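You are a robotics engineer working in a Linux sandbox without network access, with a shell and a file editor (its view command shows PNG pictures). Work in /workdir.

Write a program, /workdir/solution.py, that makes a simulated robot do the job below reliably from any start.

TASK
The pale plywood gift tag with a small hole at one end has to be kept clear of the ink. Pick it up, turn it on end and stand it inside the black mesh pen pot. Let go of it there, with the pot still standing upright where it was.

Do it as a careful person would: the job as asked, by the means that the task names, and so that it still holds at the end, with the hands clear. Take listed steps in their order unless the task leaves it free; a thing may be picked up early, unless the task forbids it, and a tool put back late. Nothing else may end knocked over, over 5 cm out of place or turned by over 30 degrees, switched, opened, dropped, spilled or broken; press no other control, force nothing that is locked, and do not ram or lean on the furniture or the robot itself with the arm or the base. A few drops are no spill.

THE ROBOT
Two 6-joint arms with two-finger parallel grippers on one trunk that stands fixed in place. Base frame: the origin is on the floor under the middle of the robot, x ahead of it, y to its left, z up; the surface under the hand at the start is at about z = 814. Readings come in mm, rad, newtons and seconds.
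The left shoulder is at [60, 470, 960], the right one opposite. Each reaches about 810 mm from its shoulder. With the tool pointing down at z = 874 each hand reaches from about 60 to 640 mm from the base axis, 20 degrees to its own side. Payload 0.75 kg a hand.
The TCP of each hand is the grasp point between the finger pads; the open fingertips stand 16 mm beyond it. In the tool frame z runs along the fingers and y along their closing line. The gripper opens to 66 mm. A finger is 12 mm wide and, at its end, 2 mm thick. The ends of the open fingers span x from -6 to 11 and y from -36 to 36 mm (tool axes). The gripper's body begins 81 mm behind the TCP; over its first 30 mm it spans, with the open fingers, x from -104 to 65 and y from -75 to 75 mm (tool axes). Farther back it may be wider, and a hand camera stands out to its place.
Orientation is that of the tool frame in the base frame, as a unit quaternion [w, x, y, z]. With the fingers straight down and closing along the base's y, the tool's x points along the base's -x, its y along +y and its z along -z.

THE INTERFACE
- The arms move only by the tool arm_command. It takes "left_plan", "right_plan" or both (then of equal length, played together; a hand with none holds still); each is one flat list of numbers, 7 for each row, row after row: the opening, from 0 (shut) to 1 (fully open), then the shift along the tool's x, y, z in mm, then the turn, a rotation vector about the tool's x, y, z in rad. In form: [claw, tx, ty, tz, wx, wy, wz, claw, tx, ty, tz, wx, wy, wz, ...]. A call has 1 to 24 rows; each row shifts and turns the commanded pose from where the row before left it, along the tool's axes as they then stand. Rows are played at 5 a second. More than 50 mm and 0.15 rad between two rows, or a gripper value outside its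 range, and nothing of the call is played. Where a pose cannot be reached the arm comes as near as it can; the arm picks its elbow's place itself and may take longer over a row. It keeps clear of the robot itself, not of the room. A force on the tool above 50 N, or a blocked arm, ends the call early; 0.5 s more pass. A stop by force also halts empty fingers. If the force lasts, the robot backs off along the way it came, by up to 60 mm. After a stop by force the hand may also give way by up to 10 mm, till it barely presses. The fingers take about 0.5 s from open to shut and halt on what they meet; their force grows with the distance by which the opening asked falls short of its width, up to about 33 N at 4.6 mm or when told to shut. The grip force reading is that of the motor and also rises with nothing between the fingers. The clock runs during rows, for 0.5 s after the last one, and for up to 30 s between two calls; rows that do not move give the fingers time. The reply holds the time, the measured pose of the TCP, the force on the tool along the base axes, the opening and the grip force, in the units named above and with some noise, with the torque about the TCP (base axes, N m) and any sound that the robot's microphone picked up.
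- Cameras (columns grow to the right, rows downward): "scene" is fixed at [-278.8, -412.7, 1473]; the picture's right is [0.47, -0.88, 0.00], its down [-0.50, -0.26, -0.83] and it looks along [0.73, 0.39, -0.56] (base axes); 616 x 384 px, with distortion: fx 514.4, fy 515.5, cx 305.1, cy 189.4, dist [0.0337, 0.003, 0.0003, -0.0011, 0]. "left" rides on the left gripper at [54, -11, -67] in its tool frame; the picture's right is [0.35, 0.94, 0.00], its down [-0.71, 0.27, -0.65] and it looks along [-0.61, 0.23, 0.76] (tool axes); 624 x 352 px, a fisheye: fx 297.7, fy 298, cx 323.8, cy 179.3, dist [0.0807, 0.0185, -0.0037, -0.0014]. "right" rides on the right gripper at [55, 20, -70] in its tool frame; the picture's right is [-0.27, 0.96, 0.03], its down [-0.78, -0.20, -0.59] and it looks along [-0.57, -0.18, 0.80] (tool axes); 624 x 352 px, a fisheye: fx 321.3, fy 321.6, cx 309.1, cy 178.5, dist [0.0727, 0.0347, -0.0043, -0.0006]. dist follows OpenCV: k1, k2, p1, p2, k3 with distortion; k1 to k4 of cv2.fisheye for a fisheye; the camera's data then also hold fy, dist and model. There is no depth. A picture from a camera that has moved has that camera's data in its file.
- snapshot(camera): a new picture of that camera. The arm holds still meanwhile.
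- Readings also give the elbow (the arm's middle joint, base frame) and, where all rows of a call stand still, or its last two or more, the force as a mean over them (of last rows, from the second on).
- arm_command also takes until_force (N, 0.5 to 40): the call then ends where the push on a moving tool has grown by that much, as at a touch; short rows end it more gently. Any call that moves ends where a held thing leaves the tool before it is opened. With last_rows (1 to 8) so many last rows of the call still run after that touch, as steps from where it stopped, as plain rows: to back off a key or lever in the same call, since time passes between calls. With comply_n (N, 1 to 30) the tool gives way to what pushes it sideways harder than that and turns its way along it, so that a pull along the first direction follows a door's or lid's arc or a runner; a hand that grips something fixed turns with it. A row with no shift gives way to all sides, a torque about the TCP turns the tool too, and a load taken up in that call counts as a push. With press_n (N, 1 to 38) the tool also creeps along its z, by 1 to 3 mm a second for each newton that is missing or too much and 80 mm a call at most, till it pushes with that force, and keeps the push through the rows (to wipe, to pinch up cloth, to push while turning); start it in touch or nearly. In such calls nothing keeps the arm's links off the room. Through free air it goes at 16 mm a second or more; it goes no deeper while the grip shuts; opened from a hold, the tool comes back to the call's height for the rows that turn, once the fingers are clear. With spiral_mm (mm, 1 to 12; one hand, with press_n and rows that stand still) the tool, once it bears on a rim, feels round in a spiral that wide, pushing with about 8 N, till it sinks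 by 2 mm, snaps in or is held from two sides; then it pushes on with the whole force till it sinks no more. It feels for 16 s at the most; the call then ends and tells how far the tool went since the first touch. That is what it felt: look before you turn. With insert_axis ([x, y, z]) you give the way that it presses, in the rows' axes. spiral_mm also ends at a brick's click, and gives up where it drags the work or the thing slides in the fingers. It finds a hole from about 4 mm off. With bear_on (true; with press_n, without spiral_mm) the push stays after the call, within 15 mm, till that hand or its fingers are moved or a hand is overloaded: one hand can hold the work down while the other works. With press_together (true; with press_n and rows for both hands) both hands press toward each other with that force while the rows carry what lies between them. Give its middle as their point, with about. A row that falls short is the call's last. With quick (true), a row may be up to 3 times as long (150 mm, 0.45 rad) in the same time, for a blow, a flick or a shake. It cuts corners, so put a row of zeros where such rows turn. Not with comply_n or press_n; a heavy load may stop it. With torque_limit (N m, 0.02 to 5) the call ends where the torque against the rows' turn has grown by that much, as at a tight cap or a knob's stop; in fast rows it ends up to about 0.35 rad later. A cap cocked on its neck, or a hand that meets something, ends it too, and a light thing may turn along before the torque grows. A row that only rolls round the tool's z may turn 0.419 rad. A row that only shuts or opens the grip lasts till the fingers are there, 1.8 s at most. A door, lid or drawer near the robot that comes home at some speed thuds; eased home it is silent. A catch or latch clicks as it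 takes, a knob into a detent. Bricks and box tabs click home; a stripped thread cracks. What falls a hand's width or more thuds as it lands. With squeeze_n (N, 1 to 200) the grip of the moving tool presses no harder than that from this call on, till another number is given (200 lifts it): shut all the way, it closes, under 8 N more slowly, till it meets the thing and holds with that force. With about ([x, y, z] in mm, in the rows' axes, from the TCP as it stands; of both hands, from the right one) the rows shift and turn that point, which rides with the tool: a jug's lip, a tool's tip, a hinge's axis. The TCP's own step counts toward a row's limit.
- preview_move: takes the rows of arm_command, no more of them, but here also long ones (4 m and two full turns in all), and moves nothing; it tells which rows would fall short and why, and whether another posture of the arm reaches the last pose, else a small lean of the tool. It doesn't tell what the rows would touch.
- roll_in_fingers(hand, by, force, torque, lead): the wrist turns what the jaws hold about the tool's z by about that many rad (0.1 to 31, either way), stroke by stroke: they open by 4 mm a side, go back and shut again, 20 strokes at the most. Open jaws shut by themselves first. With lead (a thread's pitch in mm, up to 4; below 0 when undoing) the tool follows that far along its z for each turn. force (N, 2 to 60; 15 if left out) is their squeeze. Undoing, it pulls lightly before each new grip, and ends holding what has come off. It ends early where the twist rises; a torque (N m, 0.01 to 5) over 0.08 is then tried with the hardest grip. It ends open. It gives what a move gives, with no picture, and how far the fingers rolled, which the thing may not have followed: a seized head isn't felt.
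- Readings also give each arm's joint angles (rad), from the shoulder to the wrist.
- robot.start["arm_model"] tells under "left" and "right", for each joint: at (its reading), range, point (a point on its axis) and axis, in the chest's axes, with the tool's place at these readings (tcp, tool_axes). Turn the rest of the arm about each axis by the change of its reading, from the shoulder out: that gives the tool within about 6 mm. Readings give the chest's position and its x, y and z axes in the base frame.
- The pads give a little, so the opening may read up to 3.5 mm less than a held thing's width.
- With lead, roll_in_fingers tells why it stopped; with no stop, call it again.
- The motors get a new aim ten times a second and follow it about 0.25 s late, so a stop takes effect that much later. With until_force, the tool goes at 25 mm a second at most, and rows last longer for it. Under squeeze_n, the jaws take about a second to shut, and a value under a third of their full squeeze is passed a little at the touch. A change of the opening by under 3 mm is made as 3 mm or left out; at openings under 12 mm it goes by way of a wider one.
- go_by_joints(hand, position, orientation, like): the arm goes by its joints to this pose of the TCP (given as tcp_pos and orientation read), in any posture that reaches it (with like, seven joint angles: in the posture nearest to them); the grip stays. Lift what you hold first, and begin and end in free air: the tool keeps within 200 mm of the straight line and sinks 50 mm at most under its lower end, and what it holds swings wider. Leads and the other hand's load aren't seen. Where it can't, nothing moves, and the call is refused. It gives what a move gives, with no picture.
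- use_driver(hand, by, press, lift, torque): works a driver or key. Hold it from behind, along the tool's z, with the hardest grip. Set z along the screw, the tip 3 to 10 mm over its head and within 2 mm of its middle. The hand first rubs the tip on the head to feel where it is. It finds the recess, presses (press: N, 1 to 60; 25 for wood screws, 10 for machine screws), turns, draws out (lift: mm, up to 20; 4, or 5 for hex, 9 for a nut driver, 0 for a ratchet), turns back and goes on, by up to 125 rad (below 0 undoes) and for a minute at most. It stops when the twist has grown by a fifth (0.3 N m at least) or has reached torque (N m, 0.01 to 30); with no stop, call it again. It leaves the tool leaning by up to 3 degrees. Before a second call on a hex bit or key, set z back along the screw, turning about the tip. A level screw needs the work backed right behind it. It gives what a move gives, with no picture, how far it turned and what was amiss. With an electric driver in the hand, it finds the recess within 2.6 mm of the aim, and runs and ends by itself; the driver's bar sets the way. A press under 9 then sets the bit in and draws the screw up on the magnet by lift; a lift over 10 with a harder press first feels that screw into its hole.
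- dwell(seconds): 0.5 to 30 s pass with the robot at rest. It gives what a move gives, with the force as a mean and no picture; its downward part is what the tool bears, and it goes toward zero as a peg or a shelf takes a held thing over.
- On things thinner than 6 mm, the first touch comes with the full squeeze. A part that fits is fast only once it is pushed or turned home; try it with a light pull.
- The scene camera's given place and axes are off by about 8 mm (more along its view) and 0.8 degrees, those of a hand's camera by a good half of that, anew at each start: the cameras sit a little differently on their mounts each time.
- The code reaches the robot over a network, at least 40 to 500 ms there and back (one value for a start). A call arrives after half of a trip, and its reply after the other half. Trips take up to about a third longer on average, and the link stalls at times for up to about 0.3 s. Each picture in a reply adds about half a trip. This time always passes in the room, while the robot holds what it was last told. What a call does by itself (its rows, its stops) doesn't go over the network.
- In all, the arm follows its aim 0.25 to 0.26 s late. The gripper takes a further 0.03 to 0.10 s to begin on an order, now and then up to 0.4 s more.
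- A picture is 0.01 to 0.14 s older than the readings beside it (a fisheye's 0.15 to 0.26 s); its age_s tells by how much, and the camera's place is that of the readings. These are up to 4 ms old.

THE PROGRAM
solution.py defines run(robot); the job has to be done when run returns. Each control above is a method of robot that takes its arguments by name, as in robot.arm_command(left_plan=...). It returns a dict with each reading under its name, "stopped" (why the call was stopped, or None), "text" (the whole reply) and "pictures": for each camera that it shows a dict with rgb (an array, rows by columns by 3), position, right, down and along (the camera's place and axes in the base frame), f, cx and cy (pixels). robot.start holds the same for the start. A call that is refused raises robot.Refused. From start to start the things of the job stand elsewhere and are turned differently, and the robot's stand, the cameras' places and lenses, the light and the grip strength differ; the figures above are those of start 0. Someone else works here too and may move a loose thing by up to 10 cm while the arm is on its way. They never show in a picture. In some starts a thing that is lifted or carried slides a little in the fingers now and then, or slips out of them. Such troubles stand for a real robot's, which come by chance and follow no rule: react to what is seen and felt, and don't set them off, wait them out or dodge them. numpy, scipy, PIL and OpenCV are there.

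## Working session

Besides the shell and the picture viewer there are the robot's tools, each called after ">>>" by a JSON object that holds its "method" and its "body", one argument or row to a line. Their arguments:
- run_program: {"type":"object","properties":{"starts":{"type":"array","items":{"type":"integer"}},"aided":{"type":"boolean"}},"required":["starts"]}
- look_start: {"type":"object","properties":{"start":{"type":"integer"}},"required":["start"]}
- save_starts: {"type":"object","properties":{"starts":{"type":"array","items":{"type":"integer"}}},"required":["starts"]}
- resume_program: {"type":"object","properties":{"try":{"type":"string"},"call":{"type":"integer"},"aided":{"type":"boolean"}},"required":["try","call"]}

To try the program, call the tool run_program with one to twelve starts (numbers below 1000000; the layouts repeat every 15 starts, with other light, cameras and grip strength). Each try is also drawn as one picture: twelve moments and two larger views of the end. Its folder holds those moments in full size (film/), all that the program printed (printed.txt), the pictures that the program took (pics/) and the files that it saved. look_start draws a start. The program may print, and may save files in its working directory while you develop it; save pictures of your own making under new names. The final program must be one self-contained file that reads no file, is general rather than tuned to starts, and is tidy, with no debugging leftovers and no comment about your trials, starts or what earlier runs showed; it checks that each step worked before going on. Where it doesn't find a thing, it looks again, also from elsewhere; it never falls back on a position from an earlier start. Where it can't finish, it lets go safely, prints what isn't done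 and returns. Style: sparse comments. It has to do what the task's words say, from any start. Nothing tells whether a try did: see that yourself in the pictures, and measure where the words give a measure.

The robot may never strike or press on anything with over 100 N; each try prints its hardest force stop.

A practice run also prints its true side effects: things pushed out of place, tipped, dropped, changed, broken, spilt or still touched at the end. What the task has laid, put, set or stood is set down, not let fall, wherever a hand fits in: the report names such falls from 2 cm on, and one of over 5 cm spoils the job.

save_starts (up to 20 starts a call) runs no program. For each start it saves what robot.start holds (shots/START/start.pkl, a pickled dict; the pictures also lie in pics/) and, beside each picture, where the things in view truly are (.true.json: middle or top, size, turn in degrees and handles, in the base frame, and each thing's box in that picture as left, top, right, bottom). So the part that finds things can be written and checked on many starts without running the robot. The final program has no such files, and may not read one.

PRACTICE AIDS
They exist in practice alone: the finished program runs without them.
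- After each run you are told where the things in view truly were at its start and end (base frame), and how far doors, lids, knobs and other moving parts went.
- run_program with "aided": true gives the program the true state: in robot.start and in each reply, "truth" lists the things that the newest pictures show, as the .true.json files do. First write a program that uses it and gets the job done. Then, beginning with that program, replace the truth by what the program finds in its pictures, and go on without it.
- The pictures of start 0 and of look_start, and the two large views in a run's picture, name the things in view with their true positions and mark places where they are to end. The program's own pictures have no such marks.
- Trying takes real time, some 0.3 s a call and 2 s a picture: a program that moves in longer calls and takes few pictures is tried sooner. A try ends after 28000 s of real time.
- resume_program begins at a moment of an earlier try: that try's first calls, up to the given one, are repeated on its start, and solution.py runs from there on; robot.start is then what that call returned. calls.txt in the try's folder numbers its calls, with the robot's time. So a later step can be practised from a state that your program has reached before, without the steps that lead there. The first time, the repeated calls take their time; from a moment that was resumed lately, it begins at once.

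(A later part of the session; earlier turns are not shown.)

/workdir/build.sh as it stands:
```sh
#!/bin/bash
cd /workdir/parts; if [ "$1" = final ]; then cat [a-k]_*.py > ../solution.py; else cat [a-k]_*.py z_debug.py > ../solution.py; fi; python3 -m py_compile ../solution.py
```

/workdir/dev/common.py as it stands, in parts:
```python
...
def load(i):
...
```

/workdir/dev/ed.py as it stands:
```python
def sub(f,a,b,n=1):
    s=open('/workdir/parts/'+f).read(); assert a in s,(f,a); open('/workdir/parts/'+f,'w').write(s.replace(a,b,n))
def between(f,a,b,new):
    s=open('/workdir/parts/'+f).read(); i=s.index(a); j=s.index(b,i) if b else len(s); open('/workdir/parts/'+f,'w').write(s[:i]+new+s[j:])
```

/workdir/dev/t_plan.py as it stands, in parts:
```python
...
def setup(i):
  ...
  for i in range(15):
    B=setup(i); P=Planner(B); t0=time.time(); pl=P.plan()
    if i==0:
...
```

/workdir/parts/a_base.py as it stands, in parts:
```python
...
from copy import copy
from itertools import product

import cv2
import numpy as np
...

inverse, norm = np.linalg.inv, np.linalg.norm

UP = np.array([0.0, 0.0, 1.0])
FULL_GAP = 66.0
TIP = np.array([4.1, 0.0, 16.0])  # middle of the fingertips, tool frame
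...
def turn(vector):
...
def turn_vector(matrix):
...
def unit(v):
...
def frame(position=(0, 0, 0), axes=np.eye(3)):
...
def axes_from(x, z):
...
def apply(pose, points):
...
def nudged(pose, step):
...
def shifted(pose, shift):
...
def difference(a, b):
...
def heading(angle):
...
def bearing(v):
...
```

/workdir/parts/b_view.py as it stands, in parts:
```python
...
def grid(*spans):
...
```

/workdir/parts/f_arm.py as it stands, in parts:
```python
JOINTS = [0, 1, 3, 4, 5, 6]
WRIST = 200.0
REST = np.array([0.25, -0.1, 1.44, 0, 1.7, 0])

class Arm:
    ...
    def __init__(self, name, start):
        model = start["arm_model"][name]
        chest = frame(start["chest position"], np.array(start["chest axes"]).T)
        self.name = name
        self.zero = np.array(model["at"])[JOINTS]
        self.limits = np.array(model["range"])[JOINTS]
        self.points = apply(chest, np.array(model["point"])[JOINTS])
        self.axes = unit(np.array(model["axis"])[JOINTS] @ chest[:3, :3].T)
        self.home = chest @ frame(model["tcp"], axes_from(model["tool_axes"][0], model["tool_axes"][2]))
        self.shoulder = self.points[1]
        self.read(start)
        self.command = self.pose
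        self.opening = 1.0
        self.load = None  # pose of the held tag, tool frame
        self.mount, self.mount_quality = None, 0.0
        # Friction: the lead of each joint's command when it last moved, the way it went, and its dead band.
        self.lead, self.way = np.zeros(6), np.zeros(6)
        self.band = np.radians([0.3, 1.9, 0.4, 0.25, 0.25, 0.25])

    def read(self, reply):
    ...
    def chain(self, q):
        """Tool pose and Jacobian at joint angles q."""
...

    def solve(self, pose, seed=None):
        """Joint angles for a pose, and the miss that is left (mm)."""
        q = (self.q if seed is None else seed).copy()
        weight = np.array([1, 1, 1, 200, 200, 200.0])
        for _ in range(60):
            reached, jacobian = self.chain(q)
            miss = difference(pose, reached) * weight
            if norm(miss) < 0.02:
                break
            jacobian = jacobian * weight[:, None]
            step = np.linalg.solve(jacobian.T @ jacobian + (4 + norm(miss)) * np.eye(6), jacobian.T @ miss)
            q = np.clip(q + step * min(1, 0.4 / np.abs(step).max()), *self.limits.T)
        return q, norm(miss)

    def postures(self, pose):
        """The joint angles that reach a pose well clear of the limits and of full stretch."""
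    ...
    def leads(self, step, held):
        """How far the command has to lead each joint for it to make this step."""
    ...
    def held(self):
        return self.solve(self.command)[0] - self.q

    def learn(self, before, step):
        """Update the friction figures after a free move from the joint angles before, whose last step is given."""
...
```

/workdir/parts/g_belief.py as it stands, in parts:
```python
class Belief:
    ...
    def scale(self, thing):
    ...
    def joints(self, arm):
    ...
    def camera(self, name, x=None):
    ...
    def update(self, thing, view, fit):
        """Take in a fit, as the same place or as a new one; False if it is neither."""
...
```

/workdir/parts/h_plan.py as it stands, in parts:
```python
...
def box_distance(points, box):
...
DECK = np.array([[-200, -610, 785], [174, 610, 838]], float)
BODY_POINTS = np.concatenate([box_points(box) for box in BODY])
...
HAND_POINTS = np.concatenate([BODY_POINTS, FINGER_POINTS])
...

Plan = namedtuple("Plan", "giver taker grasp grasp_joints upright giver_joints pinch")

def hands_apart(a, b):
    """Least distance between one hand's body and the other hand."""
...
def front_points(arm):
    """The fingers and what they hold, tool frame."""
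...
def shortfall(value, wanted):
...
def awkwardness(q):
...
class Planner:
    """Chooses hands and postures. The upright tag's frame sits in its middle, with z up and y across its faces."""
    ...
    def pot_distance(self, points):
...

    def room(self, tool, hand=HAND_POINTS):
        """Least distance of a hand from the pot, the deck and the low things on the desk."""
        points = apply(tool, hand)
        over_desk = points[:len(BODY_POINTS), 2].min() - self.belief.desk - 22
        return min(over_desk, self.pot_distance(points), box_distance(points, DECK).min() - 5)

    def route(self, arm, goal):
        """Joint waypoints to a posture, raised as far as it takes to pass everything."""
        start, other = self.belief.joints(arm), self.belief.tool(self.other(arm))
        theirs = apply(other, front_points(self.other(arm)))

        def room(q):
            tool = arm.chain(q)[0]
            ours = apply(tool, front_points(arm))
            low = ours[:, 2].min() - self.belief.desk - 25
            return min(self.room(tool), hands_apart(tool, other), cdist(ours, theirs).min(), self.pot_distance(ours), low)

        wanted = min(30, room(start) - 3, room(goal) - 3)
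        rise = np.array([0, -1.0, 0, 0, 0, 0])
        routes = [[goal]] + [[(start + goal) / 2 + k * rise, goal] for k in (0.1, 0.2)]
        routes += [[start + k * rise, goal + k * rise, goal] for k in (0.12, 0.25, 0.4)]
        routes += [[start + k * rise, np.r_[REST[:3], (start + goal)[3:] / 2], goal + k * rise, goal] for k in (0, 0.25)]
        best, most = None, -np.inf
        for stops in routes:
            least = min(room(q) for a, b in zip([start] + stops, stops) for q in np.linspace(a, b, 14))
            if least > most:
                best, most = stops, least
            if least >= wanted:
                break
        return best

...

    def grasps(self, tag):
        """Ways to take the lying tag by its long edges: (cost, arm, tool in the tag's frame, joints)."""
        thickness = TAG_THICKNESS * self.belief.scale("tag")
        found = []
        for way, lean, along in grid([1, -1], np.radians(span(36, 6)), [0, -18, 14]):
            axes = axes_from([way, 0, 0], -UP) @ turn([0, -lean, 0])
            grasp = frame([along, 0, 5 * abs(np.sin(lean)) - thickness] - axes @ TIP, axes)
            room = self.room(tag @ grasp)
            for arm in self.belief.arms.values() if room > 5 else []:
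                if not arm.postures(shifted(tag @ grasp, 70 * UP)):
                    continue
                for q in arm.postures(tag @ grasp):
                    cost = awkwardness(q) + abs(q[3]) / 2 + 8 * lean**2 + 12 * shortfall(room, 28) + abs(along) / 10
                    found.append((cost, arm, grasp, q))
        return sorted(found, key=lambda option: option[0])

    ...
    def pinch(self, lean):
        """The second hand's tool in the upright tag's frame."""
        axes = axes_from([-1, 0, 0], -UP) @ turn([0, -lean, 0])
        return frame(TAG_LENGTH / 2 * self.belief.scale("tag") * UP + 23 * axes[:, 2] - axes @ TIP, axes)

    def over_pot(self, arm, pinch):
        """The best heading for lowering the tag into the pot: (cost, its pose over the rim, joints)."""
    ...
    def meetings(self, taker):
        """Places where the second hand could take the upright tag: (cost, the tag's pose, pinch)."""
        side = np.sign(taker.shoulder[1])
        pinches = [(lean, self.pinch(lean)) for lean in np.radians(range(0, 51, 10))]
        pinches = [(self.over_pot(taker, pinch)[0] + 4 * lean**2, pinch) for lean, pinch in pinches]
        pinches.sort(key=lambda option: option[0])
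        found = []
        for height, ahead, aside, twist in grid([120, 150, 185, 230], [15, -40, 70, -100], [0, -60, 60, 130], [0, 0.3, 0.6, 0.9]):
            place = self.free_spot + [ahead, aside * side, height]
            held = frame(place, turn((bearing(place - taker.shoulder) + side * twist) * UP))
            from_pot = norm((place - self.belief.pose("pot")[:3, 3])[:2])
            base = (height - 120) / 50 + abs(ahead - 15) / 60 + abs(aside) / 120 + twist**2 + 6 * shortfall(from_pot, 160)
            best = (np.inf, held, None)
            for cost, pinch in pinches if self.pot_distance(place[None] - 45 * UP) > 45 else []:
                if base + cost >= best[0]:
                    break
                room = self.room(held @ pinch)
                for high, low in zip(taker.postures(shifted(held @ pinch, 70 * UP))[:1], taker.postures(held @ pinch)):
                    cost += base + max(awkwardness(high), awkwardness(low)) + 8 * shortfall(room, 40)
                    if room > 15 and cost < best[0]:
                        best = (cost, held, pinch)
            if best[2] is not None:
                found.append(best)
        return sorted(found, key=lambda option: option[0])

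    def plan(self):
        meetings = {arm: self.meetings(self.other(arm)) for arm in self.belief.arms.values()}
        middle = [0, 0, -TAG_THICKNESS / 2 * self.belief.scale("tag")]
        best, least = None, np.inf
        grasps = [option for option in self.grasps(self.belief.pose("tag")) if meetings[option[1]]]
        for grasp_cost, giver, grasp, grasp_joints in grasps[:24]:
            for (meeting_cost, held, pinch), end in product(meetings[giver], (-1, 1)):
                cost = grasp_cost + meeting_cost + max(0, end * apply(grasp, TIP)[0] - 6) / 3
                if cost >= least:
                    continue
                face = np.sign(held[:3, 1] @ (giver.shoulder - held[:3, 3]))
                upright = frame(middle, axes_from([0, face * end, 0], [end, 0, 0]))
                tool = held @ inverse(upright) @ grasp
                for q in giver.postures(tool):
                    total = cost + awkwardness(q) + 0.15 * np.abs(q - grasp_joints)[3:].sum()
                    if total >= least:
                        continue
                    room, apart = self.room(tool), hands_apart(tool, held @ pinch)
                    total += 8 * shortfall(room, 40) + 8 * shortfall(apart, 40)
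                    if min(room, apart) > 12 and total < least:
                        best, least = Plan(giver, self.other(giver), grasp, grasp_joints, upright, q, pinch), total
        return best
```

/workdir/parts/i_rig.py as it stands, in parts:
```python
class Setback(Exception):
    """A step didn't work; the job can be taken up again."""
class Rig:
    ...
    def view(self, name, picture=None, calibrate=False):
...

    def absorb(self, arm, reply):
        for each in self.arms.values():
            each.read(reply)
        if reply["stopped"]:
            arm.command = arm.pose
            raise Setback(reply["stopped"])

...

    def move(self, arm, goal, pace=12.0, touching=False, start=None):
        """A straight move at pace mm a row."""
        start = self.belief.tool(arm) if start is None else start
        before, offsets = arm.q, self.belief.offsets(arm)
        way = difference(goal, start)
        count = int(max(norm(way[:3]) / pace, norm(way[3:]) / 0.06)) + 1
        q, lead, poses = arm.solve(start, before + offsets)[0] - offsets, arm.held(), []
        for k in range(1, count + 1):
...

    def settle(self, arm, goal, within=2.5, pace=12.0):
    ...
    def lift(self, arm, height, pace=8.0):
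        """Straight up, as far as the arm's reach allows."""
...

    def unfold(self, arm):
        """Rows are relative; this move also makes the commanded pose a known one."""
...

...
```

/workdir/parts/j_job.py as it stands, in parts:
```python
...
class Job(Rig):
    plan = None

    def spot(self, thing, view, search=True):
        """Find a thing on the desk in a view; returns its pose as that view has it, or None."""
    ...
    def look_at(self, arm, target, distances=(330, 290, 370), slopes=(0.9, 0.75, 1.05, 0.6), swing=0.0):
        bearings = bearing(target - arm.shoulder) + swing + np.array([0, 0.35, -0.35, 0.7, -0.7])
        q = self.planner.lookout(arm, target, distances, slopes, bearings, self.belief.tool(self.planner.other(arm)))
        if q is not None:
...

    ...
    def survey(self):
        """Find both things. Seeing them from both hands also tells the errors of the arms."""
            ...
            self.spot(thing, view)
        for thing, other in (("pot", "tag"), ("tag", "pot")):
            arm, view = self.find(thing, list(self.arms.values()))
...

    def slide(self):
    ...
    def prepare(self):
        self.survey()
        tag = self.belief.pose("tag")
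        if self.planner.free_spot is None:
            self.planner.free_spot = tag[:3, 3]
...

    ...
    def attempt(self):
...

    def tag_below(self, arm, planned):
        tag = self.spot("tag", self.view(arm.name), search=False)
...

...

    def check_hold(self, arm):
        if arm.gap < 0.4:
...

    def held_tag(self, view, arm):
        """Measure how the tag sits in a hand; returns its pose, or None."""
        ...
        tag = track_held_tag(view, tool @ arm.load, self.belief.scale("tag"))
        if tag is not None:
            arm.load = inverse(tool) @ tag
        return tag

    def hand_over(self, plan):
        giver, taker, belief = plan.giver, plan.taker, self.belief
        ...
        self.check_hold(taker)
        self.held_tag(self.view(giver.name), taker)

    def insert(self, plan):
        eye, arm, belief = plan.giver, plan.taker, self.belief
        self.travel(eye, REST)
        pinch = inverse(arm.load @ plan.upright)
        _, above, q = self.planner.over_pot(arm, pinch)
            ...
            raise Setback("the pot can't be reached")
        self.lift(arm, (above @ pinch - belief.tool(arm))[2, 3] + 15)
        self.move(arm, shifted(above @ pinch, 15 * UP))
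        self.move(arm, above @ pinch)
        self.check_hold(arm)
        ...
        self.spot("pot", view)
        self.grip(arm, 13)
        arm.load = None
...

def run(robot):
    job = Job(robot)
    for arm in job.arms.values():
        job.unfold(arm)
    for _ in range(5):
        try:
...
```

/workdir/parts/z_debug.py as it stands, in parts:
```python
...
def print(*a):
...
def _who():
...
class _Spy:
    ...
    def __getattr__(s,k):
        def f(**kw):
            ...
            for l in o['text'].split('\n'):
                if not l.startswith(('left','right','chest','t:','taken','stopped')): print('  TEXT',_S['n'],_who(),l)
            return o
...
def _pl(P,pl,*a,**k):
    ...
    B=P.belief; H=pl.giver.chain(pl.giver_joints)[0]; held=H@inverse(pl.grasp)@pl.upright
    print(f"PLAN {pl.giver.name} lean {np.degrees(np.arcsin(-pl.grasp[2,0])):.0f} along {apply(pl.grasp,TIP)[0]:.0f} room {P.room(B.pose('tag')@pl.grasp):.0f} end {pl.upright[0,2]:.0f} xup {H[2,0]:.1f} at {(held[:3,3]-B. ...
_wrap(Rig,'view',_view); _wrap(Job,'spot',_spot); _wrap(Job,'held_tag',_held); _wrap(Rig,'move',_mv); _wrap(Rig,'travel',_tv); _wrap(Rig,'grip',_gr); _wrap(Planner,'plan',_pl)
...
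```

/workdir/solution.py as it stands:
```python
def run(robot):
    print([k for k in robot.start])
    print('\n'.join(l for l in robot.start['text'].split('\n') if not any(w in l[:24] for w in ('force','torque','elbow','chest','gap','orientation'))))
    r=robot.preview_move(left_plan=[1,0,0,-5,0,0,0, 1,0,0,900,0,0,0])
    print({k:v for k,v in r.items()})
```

```bash
cd /workdir/dev; python3 - <<'E'
from ed import *
sub('f_arm.py','''    def solve(self''','''    def forearm(self, q):
        """Tool pose, and points along the forearm."""
        pose, jacobian = self.chain(q)
        return pose, apply(pose, [0, 0, -WRIST]) + np.outer(range(30, 300, 30), jacobian[3:, 3])

    def solve(self''')
sub('f_arm.py','WRIST = 200.0\n','WRIST, FOREARM_RADIUS = 200.0, 35.0\n')
sub('f_arm.py','return self.solve(self.command)[0] - self.q','return np.clip(self.solve(self.command)[0] - self.q, -0.1, 0.1)')
sub('f_arm.py','self.command = self.pose\n','self.command, self.anchored = self.pose, False\n')

sub('h_plan.py','''        return min(over_desk, self.pot_distance(points), box_distance(points, DECK).min() - 5)
''','''        return min(over_desk, self.pot_distance(points), box_distance(points, DECK).min() - 5, self.fence_distance(points))
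''')
sub('h_plan.py','''    def room(self''','''    def fence_distance(self, points):
        """Beside the working area tall things may stand, so the hands keep high there."""
        outside = np.stack([330 - points[:, 0], 400 - np.abs(points[:, 1]), points[:, 2] - self.belief.desk - 210])
        return outside.max(0).min()

    def room(self''')
between('h_plan.py','    def route(self','    def grasps(self','''    def clearance(self, arm):
        """A function that gives a posture's least distance from everything, the other arm included."""
        other = self.other(arm)
        their_tool, their_forearm = other.forearm(self.belief.joints(other))
        their_front, their_hand = apply(their_tool, front_points(other)), apply(their_tool, HAND_POINTS)

        def distance(q):
            tool, forearm = arm.forearm(q)
            front = apply(tool, front_points(arm))
            limbs = [self.pot_distance(forearm), cdist(forearm, their_hand).min(), cdist(apply(tool, HAND_POINTS), their_forearm).min()]
            return min(
                self.room(tool), hands_apart(tool, their_tool), min(limbs) - FOREARM_RADIUS,
                cdist(front, their_front).min(), self.pot_distance(front), front[:, 2].min() - self.belief.desk - 25)

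        return distance

    def route(self, arm, goal):
        """Joint waypoints to a posture, the shortest that pass everything; None if there are none."""
        start, clearance = self.belief.joints(arm), self.clearance(arm)
        first, last = clearance(start), clearance(goal)
        rise, swing = -np.eye(6)[[1, 0]]
        routes = [[goal]] + [[start + k * rise, goal + k * rise, goal] for k in (0.12, 0.25, 0.4)]
        for waist, elbow, wrist, up, out in grid(*[[0, 0.5, 1]] * 3, [0, 0.15, 0.3], [0, 0.4]):
            routes.append([start + (goal - start) * [waist, elbow, elbow, wrist, wrist, wrist] + up * rise + out * swing, goal])
        for out, up in grid([0, 0.35, 0.7], [0, 0.25]):
            routes.append([start + out * swing, np.r_[REST[:3], (start + goal)[3:] / 2], goal + up * rise, goal])
        routes.sort(key=lambda stops: norm(np.diff([start] + stops, axis=0) * JOINT_LEVERS, axis=1).sum())

        def passes(q, margin):
            near = [room - 3 + norm((q - end) * JOINT_LEVERS) / 8 for room, end in ((first, start), (last, goal))]
            return clearance(q) >= min(margin, *near)

        for margin, stops in product((35, 15) if last > 5 else (), routes):
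            legs = [np.linspace(a, b, int(norm((b - a) * JOINT_LEVERS) / 25) + 2) for a, b in zip([start] + stops, stops)]
            if all(passes(q, margin) for k in (2, 0, 1, 3) for q in np.concatenate(legs)[k::4]):
                return stops
        return None

    def lookout(self, arm, target, distances, slopes, bearings):
        """A posture whose camera sees the target between the fingertips; earlier choices are preferred."""
        eye, clearance = arm.mount[:3, 3], self.clearance(arm)
        sight = axes_from([1, 0, 0], TIP + [14, 0, 0] - eye)
        best, least = None, np.inf
        for i, j, k in np.ndindex(len(distances), len(slopes), len(bearings)):
            along = np.cos(slopes[j]) * heading(bearings[k]) - np.sin(slopes[j]) * UP
            axes = axes_from(-UP, along) @ sight.T
            tool = frame(target - distances[i] * along - axes @ eye, axes)
            for q in arm.postures(tool) if i + j + k < least else []:
                room = clearance(q)
                cost = i + j + k + awkwardness(q) + abs(q[3]) + 8 * shortfall(room, 60)
                if room > 25 and cost < least:
                    best, least = arm.solve(tool, q)[0], cost
        return best

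''')
sub('h_plan.py','''Plan = namedtuple(''','''JOINT_LEVERS = np.array([550, 500, 400, 150, 220, 100])

Plan = namedtuple(''')
sub('h_plan.py','''0]])

JOINT_LEVERS''','''0]])
JOINT_LEVERS''')
sub('h_plan.py','''        return frame(TAG_LENGTH / 2 * self.belief.scale("tag") * UP + 23 * axes[:, 2] - axes @ TIP, axes)''','''        scale = self.belief.scale("tag")
        tip = [min(18 * scale, 24 * np.tan(lean)), 0, TAG_LENGTH / 2 * scale - max(16, 23 - 10 * lean)]
        return frame(tip - axes @ TIP, axes)''')
between('h_plan.py','        pinches = [(lean','    def plan(self','''        pinches = [(lean, self.pinch(lean)) for lean in np.radians(range(0, 51, 5))]
        pinch_cost, pinch = min(((self.over_pot(taker, pinch)[0] + 14 * lean**2, pinch) for lean, pinch in pinches), key=first_item)
        found = []
        for height, ahead, aside, twist in grid([120, 150, 185, 230], [35, -15, 85, -70], [0, -60, 60, 130], [0, 0.3, 0.6, 0.9]):
            place = self.free_spot + [ahead, aside * side, height]
            facing = turn((bearing(place - taker.shoulder) + side * twist) * UP)
            from_pot = norm((place - self.belief.pose("pot")[:3, 3])[:2])
            base = pinch_cost + (height - 120) / 50 + max(35 - ahead, (ahead - 35) / 3) / 40 + abs(aside) / 120 + twist**2
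            base += 6 * shortfall(from_pot, 160)
            best, least = None, np.inf
            for tilt in np.radians([0, 12, -12, 24, -24, 36, 48]) if self.pot_distance(place[None] - 45 * UP) > 45 else []:
                held, cost = frame(place, facing @ turn([0, -tilt, 0])), base + 3 * tilt**2
                if cost >= least:
                    break
                for high, low in zip(taker.postures(shifted(held @ pinch, 80 * UP))[:1], taker.postures(held @ pinch)):
                    room = self.room(held @ pinch)
                    cost += max(awkwardness(high), awkwardness(low)) + 8 * shortfall(room, 40)
                    if room > 15 and cost < least:
                        best, least = held, cost
            if best is not None:
                found.append((least, best, pinch))
        return sorted(found, key=first_item)

''')
sub('h_plan.py','key=lambda option: option[0]','key=first_item')
sub('a_base.py','inverse, norm = np.linalg.inv, np.linalg.norm','inverse, norm, first_item = np.linalg.inv, np.linalg.norm, itemgetter(0)')
sub('a_base.py','from itertools import product\n','from itertools import product\nfrom operator import itemgetter\n')

between('i_rig.py','    def absorb(','    def move(','''    def absorb(self, reply):
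        short = any("out of reach" in key for key in reply)
        for arm in self.arms.values():
            arm.read(reply)
            if short or reply["stopped"]:
                arm.command, arm.anchored = arm.pose, False
        if short or reply["stopped"]:
            raise Setback(reply["stopped"] or "a pose is out of reach")

    def play(self, arm, poses, openings=None):
        """Send commanded poses as rows, and give the arm a moment to come to rest."""
        openings = list([arm.opening] * len(poses) if openings is None else openings)
        rows = []
        for pose, opening in zip(poses + poses[-1:] * 2, openings + openings[-1:] * 2):
            start, way = arm.command, difference(pose, arm.command)
            for share in np.linspace(0, 1, int(max(norm(way[:3]) / 48, norm(way[3:]) / 0.145)) + 2)[1:]:
                ahead = nudged(start, share * way)
                step = inverse(arm.command) @ ahead
                rows.append([opening, *step[:3, 3], *turn_vector(step[:3, :3])])
                arm.command, arm.opening = ahead, opening
        for first in range(0, len(rows), 24):
            self.absorb(self.robot.arm_command(**{arm.name + "_plan": np.ravel(rows[first:first + 24]).tolist()}))

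''')
between('i_rig.py','    def unfold(',None,'''    def anchor(self, arm):
        """Rows are relative. A move by the joints to where the arm is makes the commanded pose a known one."""
        aim = arm.q + arm.lead - arm.way * arm.band / 2
        pose = arm.chain(aim)[0]
        x, y, z, w = Rotation.from_matrix(pose[:3, :3]).as_quat().tolist()
        try:
            reply = self.robot.go_by_joints(
                hand=arm.name, position=pose[:3, 3].tolist(), orientation=[w, x, y, z], like=np.insert(aim, 2, 0).tolist())
        except self.robot.Refused:
            return
        arm.command, arm.anchored = pose, True
        self.absorb(reply)

    def grip(self, arm, gap):
        rows = max(1, int(abs(arm.gap - gap) / 8))
        openings = np.clip(np.linspace(arm.gap, gap, rows + 1)[1:] / FULL_GAP, 0, 1)
        self.play(arm, [arm.command] * rows, openings)

    def travel(self, arm, goal):
        """Go to a posture by the joints."""
        if np.abs(goal - self.belief.joints(arm)).max() < 0.05:
            return
        if not arm.anchored:
            self.anchor(arm)
        stops = self.planner.route(arm, goal)
        if stops is None:
            raise Setback("there is no clear way for the arm")
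        before, offsets = arm.q, self.belief.offsets(arm)
        q, aims = before, [before + arm.held()]
        for stop in stops:
            step, q = stop - offsets - q, stop - offsets
            last, aim = aims[-1], q + arm.leads(step, arm.lead)
            moves = [arm.chain(at)[1] @ (aim - last) for at in np.linspace(last, aim, 5)]
            count = int(max(max(norm(m[:3]) / 35, norm(m[3:]) / 0.12) for m in moves) + np.abs(step).max() * 2) + 1
            aims += list(np.linspace(last, aim, count + 1)[1:])
        easing = [aim + (aims[-2] - aim) * share for share in (0.5, 0.2, 0)]
        self.play(arm, [arm.chain(at)[0] for at in aims[1:-1] + easing])
        if np.abs(goal - self.belief.joints(arm)).max() > 0.2:
            raise Setback("the arm didn't take the posture")
        arm.learn(before, step)


''')
sub('j_job.py','''    for arm in job.arms.values():
        job.unfold(arm)
''','')
sub('j_job.py',', bearings, self.belief.tool(self.planner.other(arm)))',', bearings)')
sub('j_job.py','''        for thing, other in (("pot", "tag")''','''        for arm in self.arms.values():
            if not arm.anchored:
                self.travel(arm, REST)
        for thing, other in (("pot", "tag")''')
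between('j_job.py','    def tag_below(','    def check_hold(','''    def landing(self, plan):
        """Tool poses in the tag's frame that bring the fingertips down beside it.

        A tag nearly as wide as the opening is met by one finger first, which nudges it while the other comes down.
        """
        tag, spare = self.belief.pose("tag"), (FULL_GAP - TAG_WIDTH * self.belief.scale("tag")) / 2
        options = []
        for side in (-1, 1) if spare < 3 else ():
            aside, axes = np.array([0.0, side, 0.0]), turn([-0.14 * side, 0, 0])
            pivot = apply(plan.grasp, TIP) + FULL_GAP / 2 * aside
            tilted = frame(pivot - axes @ pivot, axes) @ plan.grasp
            poses = [shifted(tilted, 3 * aside), shifted(tilted, -(spare + 3) * aside), shifted(plan.grasp, -(spare + 6) * aside)]
            room = min(self.planner.room(tag @ pose) for pose in poses)
            reach = norm(apply(tag @ tilted, [0, 0, -WRIST]) - plan.giver.shoulder)
            if room > 6 and reach < 595:
                options.append((reach / 10 - min(room, 20), poses))
        return min(options, key=first_item)[1] if options else [plan.grasp]

    def tag_below(self, arm, last):
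        """The lying tag's pose from close by, levelled, and the height of the higher fingertip over it."""
        tag = self.spot("tag", self.view(arm.name), search=False)
        if tag is None:
            return last, None
        if norm(difference(tag, last) * [1, 1, 0, 0, 0, 80]) > 22:
            raise Setback("the tag has moved")
        tips = apply(inverse(tag) @ self.belief.tool(arm), TIP + np.outer([1, -1], [0, FULL_GAP / 2, 0]))
        return frame(tag[:3, 3], turn(bearing(tag[:3, 0]) * UP)), tips[:, 2].max()

    def pick(self, plan):
        arm, belief = plan.giver, self.belief
        self.travel(plan.taker, REST)
        tag = belief.pose("tag")
        back = unit((tag @ plan.grasp)[:3, 0] * [1, 1, 0])
        self.travel(arm, arm.solve(shifted(tag @ plan.grasp, 95 * UP + 20 * back), plan.grasp_joints)[0])
        self.settle(arm, shifted(tag @ plan.grasp, 65 * UP + 14 * back), within=4)
        tag, tips = self.tag_below(arm, tag)
        if tips is None and not self.lay_still:
            raise Setback("the tag isn't where it was")
        landing = self.landing(plan)
        for _ in range(4):
            for height in (30, 11):
                self.settle(arm, shifted(tag @ landing[0], height * UP), within=4)
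                tag, tips = self.tag_below(arm, tag)
            pressed = [shifted(tag @ pose, -6 * UP) for pose in landing]
            for start, goal in zip([None] + pressed, pressed):
                self.move(arm, goal, pace=3 if start is None else 1.5, touching=True, start=start)
            tag, tips = self.tag_below(arm, tag)
            if tips is None or tips < -1:
                break
            self.lift(arm, 50)
        else:
            raise Setback("the fingers didn't come down beside the tag")
        self.grip(arm, 0)
        arm.load = inverse(plan.grasp)
        self.check_hold(arm)
        self.lift(arm, 70)
        self.check_hold(arm)

''')
sub('j_job.py','''    plan = None
''','''    plan = None
    lay_still = False
''')
sub('j_job.py','''        self.survey()
        tag = self.belief.pose("tag")
''','''        before = self.belief.pose("tag")
        self.survey()
        tag = self.belief.pose("tag")
        self.lay_still = norm(difference(tag, before)[:3]) < 10
''')
sub('j_job.py','''        if tag is not None:
            arm.load = inverse(tool) @ tag
''','''        if tag is not None:
            arm.load = inverse(tool) @ tag
        if arm is self.plan.taker:
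            arm.load[:3, :3] = axes_from(arm.load[:3, 0], [0, arm.load[1, 2], 0])
''')
sub('j_job.py','self.grip(arm, 13)','self.grip(arm, 10)')
sub('z_debug.py',"if not l.startswith(('left','right','chest','t:','taken','stopped'))","if 'out of reach' in l or not l.startswith(('left','right','chest','t:','taken','stop'))")
sub('z_debug.py',"xup {H[2,0]:.1f}","tilt {np.degrees(np.arccos(min(1,held[2,2]))):.0f}")
sub('../dev/t_plan.py',"P=Planner(B); t0","P=Planner(B); P.free_spot=B.pose('tag')[:3,3]; t0")
E
cd ..; ./build.sh; cd dev; cat > fake.py <<'E'
"""Kinematic dry run of the whole job: perfect arms, perfect sight."""
from t_plan import *
import solution as S
from multiprocessing import Pool
import builtins; print=builtins.print
class R:
    class Refused(Exception): pass
def dry(k,tagmove=True,potmove=False):
    rng=np.random.default_rng(k); B=setup(k%15); J=Job.__new__(Job); J.robot=R; J.arms=B.arms; J.belief=B; J.planner=P=Planner(B); log=[]; worst=[99,'']
    B.covariance*=1e-4
    for a in B.arms.values(): a.band*=0
    S._S.update(n=0,r={'left_grasp_force':0,'right_grasp_force':0}); S._OUT.clear()
    def play(arm,poses,openings=None):
        c=P.clearance(arm); o=P.other(arm)
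        for p in poses:
            arm.q,m=arm.solve(p); arm.pose=arm.command=p
            d=min(hands_apart(p,B.tool(o)),P.pot_distance(apply(p,BODY_POINTS)),box_distance(apply(p,BODY_POINTS),DECK).min())
            if d<worst[0]: worst[:]=round(d),S._who()
        if openings is not None: arm.opening=openings[-1]; arm.gap=max(arm.opening*66,3)
    def travel(arm,goal):
        arm.anchored=True
        if np.abs(goal-arm.q).max()<.05: return
        st=P.route(arm,goal)
        if st is None: raise Setback('no way '+S._who()+f' {P.clearance(arm)(arm.q):.0f} {P.clearance(arm)(goal):.0f}')
        arm.q=goal.copy(); arm.pose=arm.command=arm.chain(goal)[0]
    J.play=play; J.travel=travel; J.view=lambda name,*a,**k:name; J.anchor=lambda a:None
    def spot(thing,name,**k):
        if name!='scene':
            d=apply(inverse(B.camera(name)),B.pose(thing)[:3,3])
            if d[2]<0 or abs(d[1]/d[2])>.6 or abs(d[0]/d[2])>1: return None
        return B.pose(thing)
    J.spot=spot; J.held_tag=lambda v,a,*x,**k: B.tool(a)@a.load; J.verify=lambda *a:None; J.crowded=lambda *a:False
    P.free_spot=B.pose('tag')[:3,3].copy(); x=B.x.copy(); t0=time.time()
    while k>=15:
        B.x=x.copy(); i=28 if potmove else 24; B.x[i:i+2]+=rng.uniform(50,100)*heading(rng.uniform(0,7))[:2]; B.x[27]+=rng.uniform(-.3,.3) if k<1000 else rng.uniform(-3,3)
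        o=apply(B.pose('tag'),TAG_POINTS*B.scale('tag'))
        if P.pot_distance(o)>2 and o[:,0].max()<570*B.scale('tag') and o[:,0].min()>195 and B.x[28]>240: break
    try: J.attempt(); r='ok'
    except Setback as e: r=str(e)
    pl=[l for l in S._OUT if 'PLAN' in l or 'no plan' in l]
    return k,k%15,r,worst,round(time.time()-t0),B.x[24:26].round(),'slid' if any('slide' in l for l in S._OUT) else '',pl[-1].split('offs')[0] if pl else ''
if __name__=='__main__':
    a,b=int(sys.argv[1]),int(sys.argv[2]); from functools import partial
    res=Pool(2).map(partial(dry,potmove=len(sys.argv)>3),range(a,b),1)
    for r in res:
        if b<=15 or r[2]!='ok' or r[3][0]<10: print(*r)
    print(sum(r[2]=='ok' for r in res),'of',len(res),'slid',sum(bool(r[6]) for r in res),'time',max(r[4] for r in res))
E
export OMP_NUM_THREADS=1; python3 fake.py 0 15
```

```text
multiprocessing.pool.RemoteTraceback: 
"""
Traceback (most recent call last):
  File "/workdir/dev/fake.py", line 38, in dry
    try: J.attempt(); r='ok'
         ~~~~~~~~~^^
  File "/workdir/solution.py", line 1110, in attempt
    self.hand_over(self.plan)
    ~~~~~~~~~~~~~~^^^^^^^^^^^
  File "/workdir/solution.py", line 1196, in hand_over
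    self.grip(taker, 0, rows=8)
    ~~~~~~~~~^^^^^^^^^^^^^^^^^^
  File "/workdir/solution.py", line 1290, in new
    o=old(self,*a,**k); after(self,o,*a,**k); return o
TypeError: Rig.grip() got an unexpected keyword argument 'rows'
"""

The above exception was the direct cause of the following exception:

Traceback (most recent call last):
  File "/workdir/dev/fake.py", line 44, in <module>
    res=Pool(2).map(partial(dry,potmove=len(sys.argv)>3),range(a,b),1)
TypeError: Rig.grip() got an unexpected keyword argument 'rows'
```

```bash
cd /workdir; sed -i 's/self.grip(taker, 0, rows=8)/self.grip(taker, 0)/' parts/j_job.py; ./build.sh; cd dev; export OMP_NUM_THREADS=1; python3 fake.py 0 15 2>&1 | tail -20
```

```text
0 0 ok [10, 'attempt/insert'] 3 [395. -38.]  PLAN right lean 12 along 0 room 35 end -1 tilt 12 at [ 85.  -0. 155.] pinch 50 
1 1 no way prepare/survey -7 122 [99, ''] 0 [400.  29.]  
2 2 ok [26, 'attempt/insert'] 2 [434.  93.]  PLAN left lean 6 along 0 room 39 end -1 tilt 24 at [ 35.   0. 155.] pinch 25 
3 3 no way attempt/insert 11 127 [23, 'attempt/pick'] 1 [330. 117.]  PLAN left lean 6 along 0 room 23 end -1 tilt 36 at [ 37.  -1. 155.] pinch 5 
4 4 no way attempt/insert 42 127 [24, 'attempt/pick'] 1 [323.  75.]  PLAN left lean 18 along -18 room 24 end 1 tilt 36 at [ 86.  -1. 190.] pinch 0 
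5 5 ok [35, 'attempt/hand_over'] 1 [428.  41.]  PLAN left lean 6 along 0 room 42 end -1 tilt 24 at [ 35. -61. 155.] pinch 0 
6 6 ok [40, 'attempt/insert'] 1 [433. -16.]  PLAN left lean 18 along 0 room 27 end -1 tilt 24 at [ 36.  -1. 189.] pinch 0 
7 7 no way attempt/insert 35 131 [35, 'attempt/hand_over'] 1 [382. 143.]  PLAN left lean 6 along 0 room 42 end -1 tilt 36 at [ 36. -61. 155.] pinch 0 
8 8 no way attempt/insert 28 182 [31, 'attempt/pick'] 1 [456. 142.]  PLAN left lean 6 along 0 room 31 end 1 tilt 36 at [ 36. -60. 155.] pinch 10 
9 9 ok [39, 'attempt/insert'] 1 [503.  22.]  PLAN left lean -18 along 0 room 41 end 1 tilt 48 at [ 35.   0. 190.] pinch 0 
10 10 no way attempt/insert 12 176 [17, 'attempt/hand_over'] 2 [350. -20.]  PLAN left lean 12 along 0 room 29 end 1 tilt 12 at [ 36.  -1. 155.] pinch 0 
11 11 no way attempt/insert 27 90 [17, 'attempt/pick'] 2 [351. 117.]  PLAN left lean 12 along 0 room 24 end 1 tilt 36 at [ 35.  -0. 156.] pinch 5 
12 12 no way attempt/insert 12 103 [35, 'attempt/hand_over'] 2 [331. 185.]  PLAN left lean 6 along 0 room 42 end 1 tilt 48 at [ 35. -60. 156.] pinch 0 
13 13 ok [40, 'attempt/insert'] 1 [437.  23.]  PLAN left lean 18 along 0 room 27 end 1 tilt 24 at [ 35. -61. 189.] pinch 0 
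14 14 no way attempt/insert 35 96 [33, 'attempt/pick'] 2 [285.  94.]  PLAN left lean 6 along 0 room 29 end 1 tilt 24 at [ 86. -61. 155.] pinch 0 
6 of 15 slid 0 time 3
```

```bash
cd /workdir/dev; export OMP_NUM_THREADS=1; python3 - <<'E'
from t_plan import *
import builtins; print=builtins.print
for i in range(15):
    B=setup(i); P=Planner(B); l,r=B.arms.values()
    print(i,'desk',B.desk,[(a.pose[:3,3].round(),round(P.clearance(a)(a.q)),round(P.room(a.pose)),round(P.fence_distance(apply(a.pose,HAND_POINTS)))) for a in (l,r)],round(hands_apart(l.pose,r.pose)))
print(l.chain(REST)[0][:3,3])
E
```

```text
0 desk 814.0 [(array([ 288.,   44., 1105.]), 188, 229, 280), (array([ 330., -300., 1134.]), 95, 95, 95)] 188
1 desk 785.0 [(array([ 282.,   71., 1070.]), -7, 232, 252), (array([ 268., -111., 1071.]), -7, 212, 212)] 26
2 desk 795.0 [(array([ 306.,  180., 1084.]), 20, 146, 146), (array([ 278.,  -82., 1082.]), 20, 242, 242)] 106
3 desk 708.0 [(array([ 355.,  223., 1078.]), 15, 144, 144), (array([ 273.,  -99., 1063.]), 15, 222, 225)] 166
4 desk 712.0 [(array([ 316.,  161., 1047.]), 38, 177, 177), (array([ 338., -107., 1016.]), 38, 198, 217)] 112
5 desk 725.0 [(array([ 283.,   64., 1066.]), 106, 230, 259), (array([ 370., -195., 1003.]), 106, 134, 134)] 106
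6 desk 717.0 [(array([ 284.,   62., 1062.]), 79, 225, 261), (array([ 309., -173., 1099.]), 79, 181, 181)] 79
7 desk 732.0 [(array([ 295.,  197., 1104.]), 6, 163, 163), (array([ 278.,  -86., 1060.]), 6, 220, 238)] 127
8 desk 725.0 [(array([ 300.,  190., 1128.]), -31, 177, 177), (array([ 285.,  -57., 1044.]), -31, 211, 267)] 100
9 desk 803.0 [(array([ 269.,  111., 1129.]), 88, 213, 213), (array([ 299., -191., 1093.]), 88, 142, 142)] 146
10 desk 732.0 [(array([ 353.,   26., 1011.]), 80, 194, 298), (array([ 287., -208., 1113.]), 80, 157, 157)] 98
11 desk 799.0 [(array([ 350.,  230., 1088.]), 11, 114, 114), (array([ 280.,  -75., 1086.]), 11, 170, 249)] 149
12 desk 784.0 [(array([ 325.,  264., 1108.]), 20, 101, 101), (array([ 288.,  -37., 1070.]), 20, 172, 287)] 145
13 desk 710.0 [(array([343.,  88., 985.]), 202, 201, 236), (array([ 444., -385., 1026.]), 90, 90, 90)] 318
14 desk 736.0 [(array([ 328.,  133., 1015.]), 120, 191, 191), (array([ 314., -164., 1101.]), 120, 185, 185)] 147
[ 391.2  385.8 1134.5]
```

```bash
cd /workdir/dev; export OMP_NUM_THREADS=1; python3 - <<'E'
from ed import *
sub('f_arm.py','''        return pose, apply(pose, [0, 0, -WRIST]) + np.outer(range(30, 300, 30), jacobian[3:, 3])''','''        back = jacobian[3:, 3] * np.sign(self.axes[3] @ (self.points[2] - self.points[4]))
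        return pose, apply(pose, [0, 0, -WRIST]) + np.outer(range(30, 300, 30), back)''')
E
../build.sh; python3 fake.py 0 15 2>&1 | cut -c1-60;  python3 fake.py 15 165 2>&1 | tail -30
```

```text
0 0 ok [10, 'attempt/insert'] 3 [395. -38.]  PLAN right lean
1 1 ok [17, 'attempt/pick'] 1 [400.  29.]  PLAN left lean 6 
2 2 ok [26, 'attempt/insert'] 2 [434.  93.]  PLAN left lean 
3 3 no way attempt/insert 22 200 [23, 'attempt/pick'] 1 [330
4 4 ok [24, 'attempt/pick'] 1 [323.  75.]  PLAN left lean 18
5 5 ok [35, 'attempt/hand_over'] 1 [428.  41.]  PLAN left le
6 6 ok [40, 'attempt/insert'] 1 [433. -16.]  PLAN left lean 
7 7 ok [35, 'attempt/hand_over'] 1 [382. 143.]  PLAN left le
8 8 ok [31, 'attempt/pick'] 1 [456. 142.]  PLAN left lean 6 
9 9 ok [39, 'attempt/insert'] 1 [503.  22.]  PLAN left lean 
10 10 ok [17, 'attempt/hand_over'] 1 [350. -20.]  PLAN left 
11 11 ok [17, 'attempt/pick'] 2 [351. 117.]  PLAN left lean 
12 12 ok [35, 'attempt/hand_over'] 2 [331. 185.]  PLAN left 
13 13 ok [40, 'attempt/insert'] 1 [437.  23.]  PLAN left lea
14 14 ok [33, 'attempt/pick'] 2 [285.  94.]  PLAN left lean 
14 of 15 slid 0 time 3
18 3 no way attempt/insert 22 200 [27, 'attempt/hand_over'] 2 [377. 143.]  PLAN left lean 6 along 0 room 42 end -1 tilt 36 at [-11. -27. 155.] pinch 5 
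21 6 ok [8, 'prepare/slide'] 2 [417. -68.] slid PLAN left lean 24 along 14 room 11 end -1 tilt 36 at [ 52.  52. 235.] pinch 0 
23 8 ok [7, 'attempt/pick'] 2 [448.  87.] slid PLAN left lean 24 along -18 room 7 end 1 tilt 36 at [ 44.  -6. 190.] pinch 10 
28 13 the tag can't be reached where it lies [99, ''] 1 [485.  41.] slid no plan
33 3 no way attempt/insert 22 200 [16, 'attempt/pick'] 1 [282.  63.]  PLAN left lean 6 along 0 room 16 end -1 tilt 36 at [ 85.  53. 155.] pinch 5 
43 13 the tag can't be reached where it lies [72, 'prepare/slide'] 1 [385. -53.] slid no plan
62 2 the tag can't be reached where it lies [33, 'prepare/slide'] 1 [443.  29.] slid no plan
63 3 no way attempt/insert 22 200 [27, 'attempt/hand_over'] 2 [391. 165.]  PLAN left lean 6 along 0 room 42 end -1 tilt 36 at [-25. -49. 155.] pinch 5 
64 4 ok [4, 'attempt/pick'] 2 [386.  57.] slid PLAN left lean 30 along -18 room 5 end 1 tilt 36 at [-27.  17. 235.] pinch 0 
66 6 the tag can't be reached where it lies [-5, 'prepare/slide'] 2 [ 446. -111.] slid no plan
78 3 no way attempt/insert 22 200 [24, 'attempt/pick'] 2 [400. 126.]  PLAN left lean 6 along 0 room 24 end -1 tilt 36 at [-34. -10. 155.] pinch 5 
88 13 the tag can't be reached where it lies [99, ''] 1 [450. -36.] slid no plan
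91 1 ok [9, 'attempt/pick'] 2 [464.  35.]  PLAN left lean 12 along 0 room 16 end 1 tilt 24 at [-29.  -6. 155.] pinch 10 
96 6 ok [2, 'attempt/hand_over'] 3 [469. -95.] slid PLAN right lean 12 along 0 room 6 end 1 tilt 12 at [ 50.  79. 154.] pinch 30 
109 4 the tag can't be reached where it lies [18, 'prepare/slide'] 1 [394.  45.] slid no plan
123 3 no way attempt/insert 22 200 [27, 'attempt/hand_over'] 2 [408. 148.]  PLAN left lean 6 along 0 room 42 end -1 tilt 36 at [-42. -32. 155.] pinch 5 
138 3 the tag can't be reached where it lies [16, 'prepare/slide'] 1 [386.  61.] slid no plan
141 6 the tag can't be reached where it lies [45, 'prepare/slide'] 2 [499.  40.] slid no plan
143 8 the tag can't be reached where it lies [18, 'prepare/slide'] 1 [476.  62.] slid no plan
153 3 ok [7, 'attempt/pick'] 3 [254.  57.] slid PLAN left lean -0 along -18 room 13 end 1 tilt 36 at [162.  59. 190.] pinch 5 
158 8 the tag can't be reached where it lies [22, 'prepare/slide'] 1 [494.  72.] slid no plan
135 of 150 slid 21 time 5
```

```bash
cd /workdir/dev; export OMP_NUM_THREADS=1; python3 - <<'E'
from ed import *
sub('../dev/fake.py','''    P.free_spot=B''','''    osl=J.slide
    def sl():
        s=P.slide(); r=osl()
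        if r: B.x[24:26]+=s[2][:2]*.85
        return r
    J.slide=sl
    P.free_spot=B''')
sub('j_job.py','''        self.travel(eye, REST)
        pinch = inverse''','''        self.rest(eye)
        pinch = inverse''')
s=open('/workdir/parts/j_job.py').read()
import re
s=re.sub(r'self\.travel\((.*), REST\)\n',r'self.rest(\1)\n',s); open('/workdir/parts/j_job.py','w').write(s)
sub('i_rig.py','''            raise Setback("the arm didn't take the posture")
        arm.learn(before, step)
''','''            raise Setback("the arm didn't take the posture")
        arm.learn(before, step)

    def rest(self, arm):
        if self.planner.route(arm, REST) is None:
            self.travel(self.planner.other(arm), REST)
        self.travel(arm, REST)
''')
sub('j_job.py','''        self.held_tag(self.view(giver.name), taker)
''','''        self.held_tag(self.view(giver.name), taker)
        home = unit((taker.shoulder - tag[:3, 3]) * [1, 1, 0])
        self.move(taker, shifted(belief.tool(taker), 30 * UP + 40 * home - 25 * tag[:3, 2]))
''')
sub('j_job.py','''        self.lift(arm, (above @ pinch - belief.tool(arm))[2, 3] + 15)
        self.move(arm, shifted(above @ pinch, 15 * UP))
''','''        self.travel(arm, arm.solve(shifted(above @ pinch, 15 * UP), q)[0])
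''')
E
../build.sh; python3 fake.py 15 315 2>&1 | tail -30 | cut -c1-170
```

```text
21 6 ok [8, 'prepare/slide'] 3 [431. -24.] slid PLAN left lean 18 along 0 room 27 end -1 tilt 24 at [ 38.   7. 189.] pinch 0 
66 6 ok [-5, 'prepare/slide'] 3 [435. -30.] slid PLAN right lean 6 along 0 room 10 end 1 tilt 0 at [ 33.  75. 190.] pinch 30 
91 1 ok [9, 'attempt/pick'] 2 [464.  35.]  PLAN left lean 12 along 0 room 16 end 1 tilt 24 at [-29.  -6. 155.] pinch 10 
93 3 no way attempt/insert 20 200 [23, 'prepare/slide'] 3 [318. 108.] slid PLAN left lean 12 along 0 room 26 end -1 tilt 36 at [ 49.   8. 155.] pinch 5 
96 6 ok [9, 'prepare/slide'] 3 [438. -28.] slid PLAN left lean 18 along 14 room 27 end -1 tilt 24 at [ 30.  11. 189.] pinch 0 
138 3 no way attempt/insert 20 200 [15, 'attempt/pick'] 3 [338. 109.] slid PLAN left lean 12 along 0 room 15 end -1 tilt 36 at [ 28.   7. 155.] pinch 5 
141 6 ok [2, 'attempt/hand_over'] 2 [443.  -8.] slid PLAN right lean 12 along 0 room 22 end 1 tilt 12 at [ 76.  -8. 154.] pinch 30 
174 9 a pose is out of reach [99, ''] 1 [553.  72.]  PLAN left lean -24 along 0 room 26 end 1 tilt 48 at [-15. -50. 190.] pinch 0 
183 3 no way attempt/insert 20 200 [28, 'attempt/pick'] 2 [428. 120.]  PLAN left lean 12 along 0 room 28 end 1 tilt 36 at [-61.  -5. 155.] pinch 5 
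186 6 ok [5, 'prepare/slide'] 2 [430. -27.] slid PLAN left lean 18 along 0 room 27 end -1 tilt 24 at [ 39.  11. 189.] pinch 0 
189 9 a pose is out of reach [99, ''] 1 [544.  84.]  PLAN left lean -18 along 0 room 41 end 1 tilt 48 at [ -6. -62. 190.] pinch 0 
198 3 no way attempt/insert 20 200 [19, 'prepare/slide'] 2 [342. 110.] slid PLAN left lean 12 along 0 room 21 end -1 tilt 36 at [ 25.   6. 155.] pinch 5 
201 6 ok [-5, 'prepare/slide'] 2 [434. -28.] slid PLAN left lean 18 along 14 room 27 end -1 tilt 24 at [ 35.  11. 189.] pinch 0 
208 13 the tag can't be reached where it lies [29, 'prepare/slide'] 2 [438.   8.] slid no plan
216 6 ok [7, 'prepare/slide'] 2 [439. -29.] slid PLAN left lean -24 along 14 room 26 end -1 tilt 36 at [ 30.  13. 235.] pinch 0 
253 13 the tag can't be reached where it lies [99, ''] 2 [435.  14.] slid no plan
280 10 ok [1, 'prepare/slide'] 3 [356. -34.] slid PLAN right lean 12 along 0 room 27 end 1 tilt 0 at [ 80.  74. 154.] pinch 30 
292 of 300 slid 52 time 4
```

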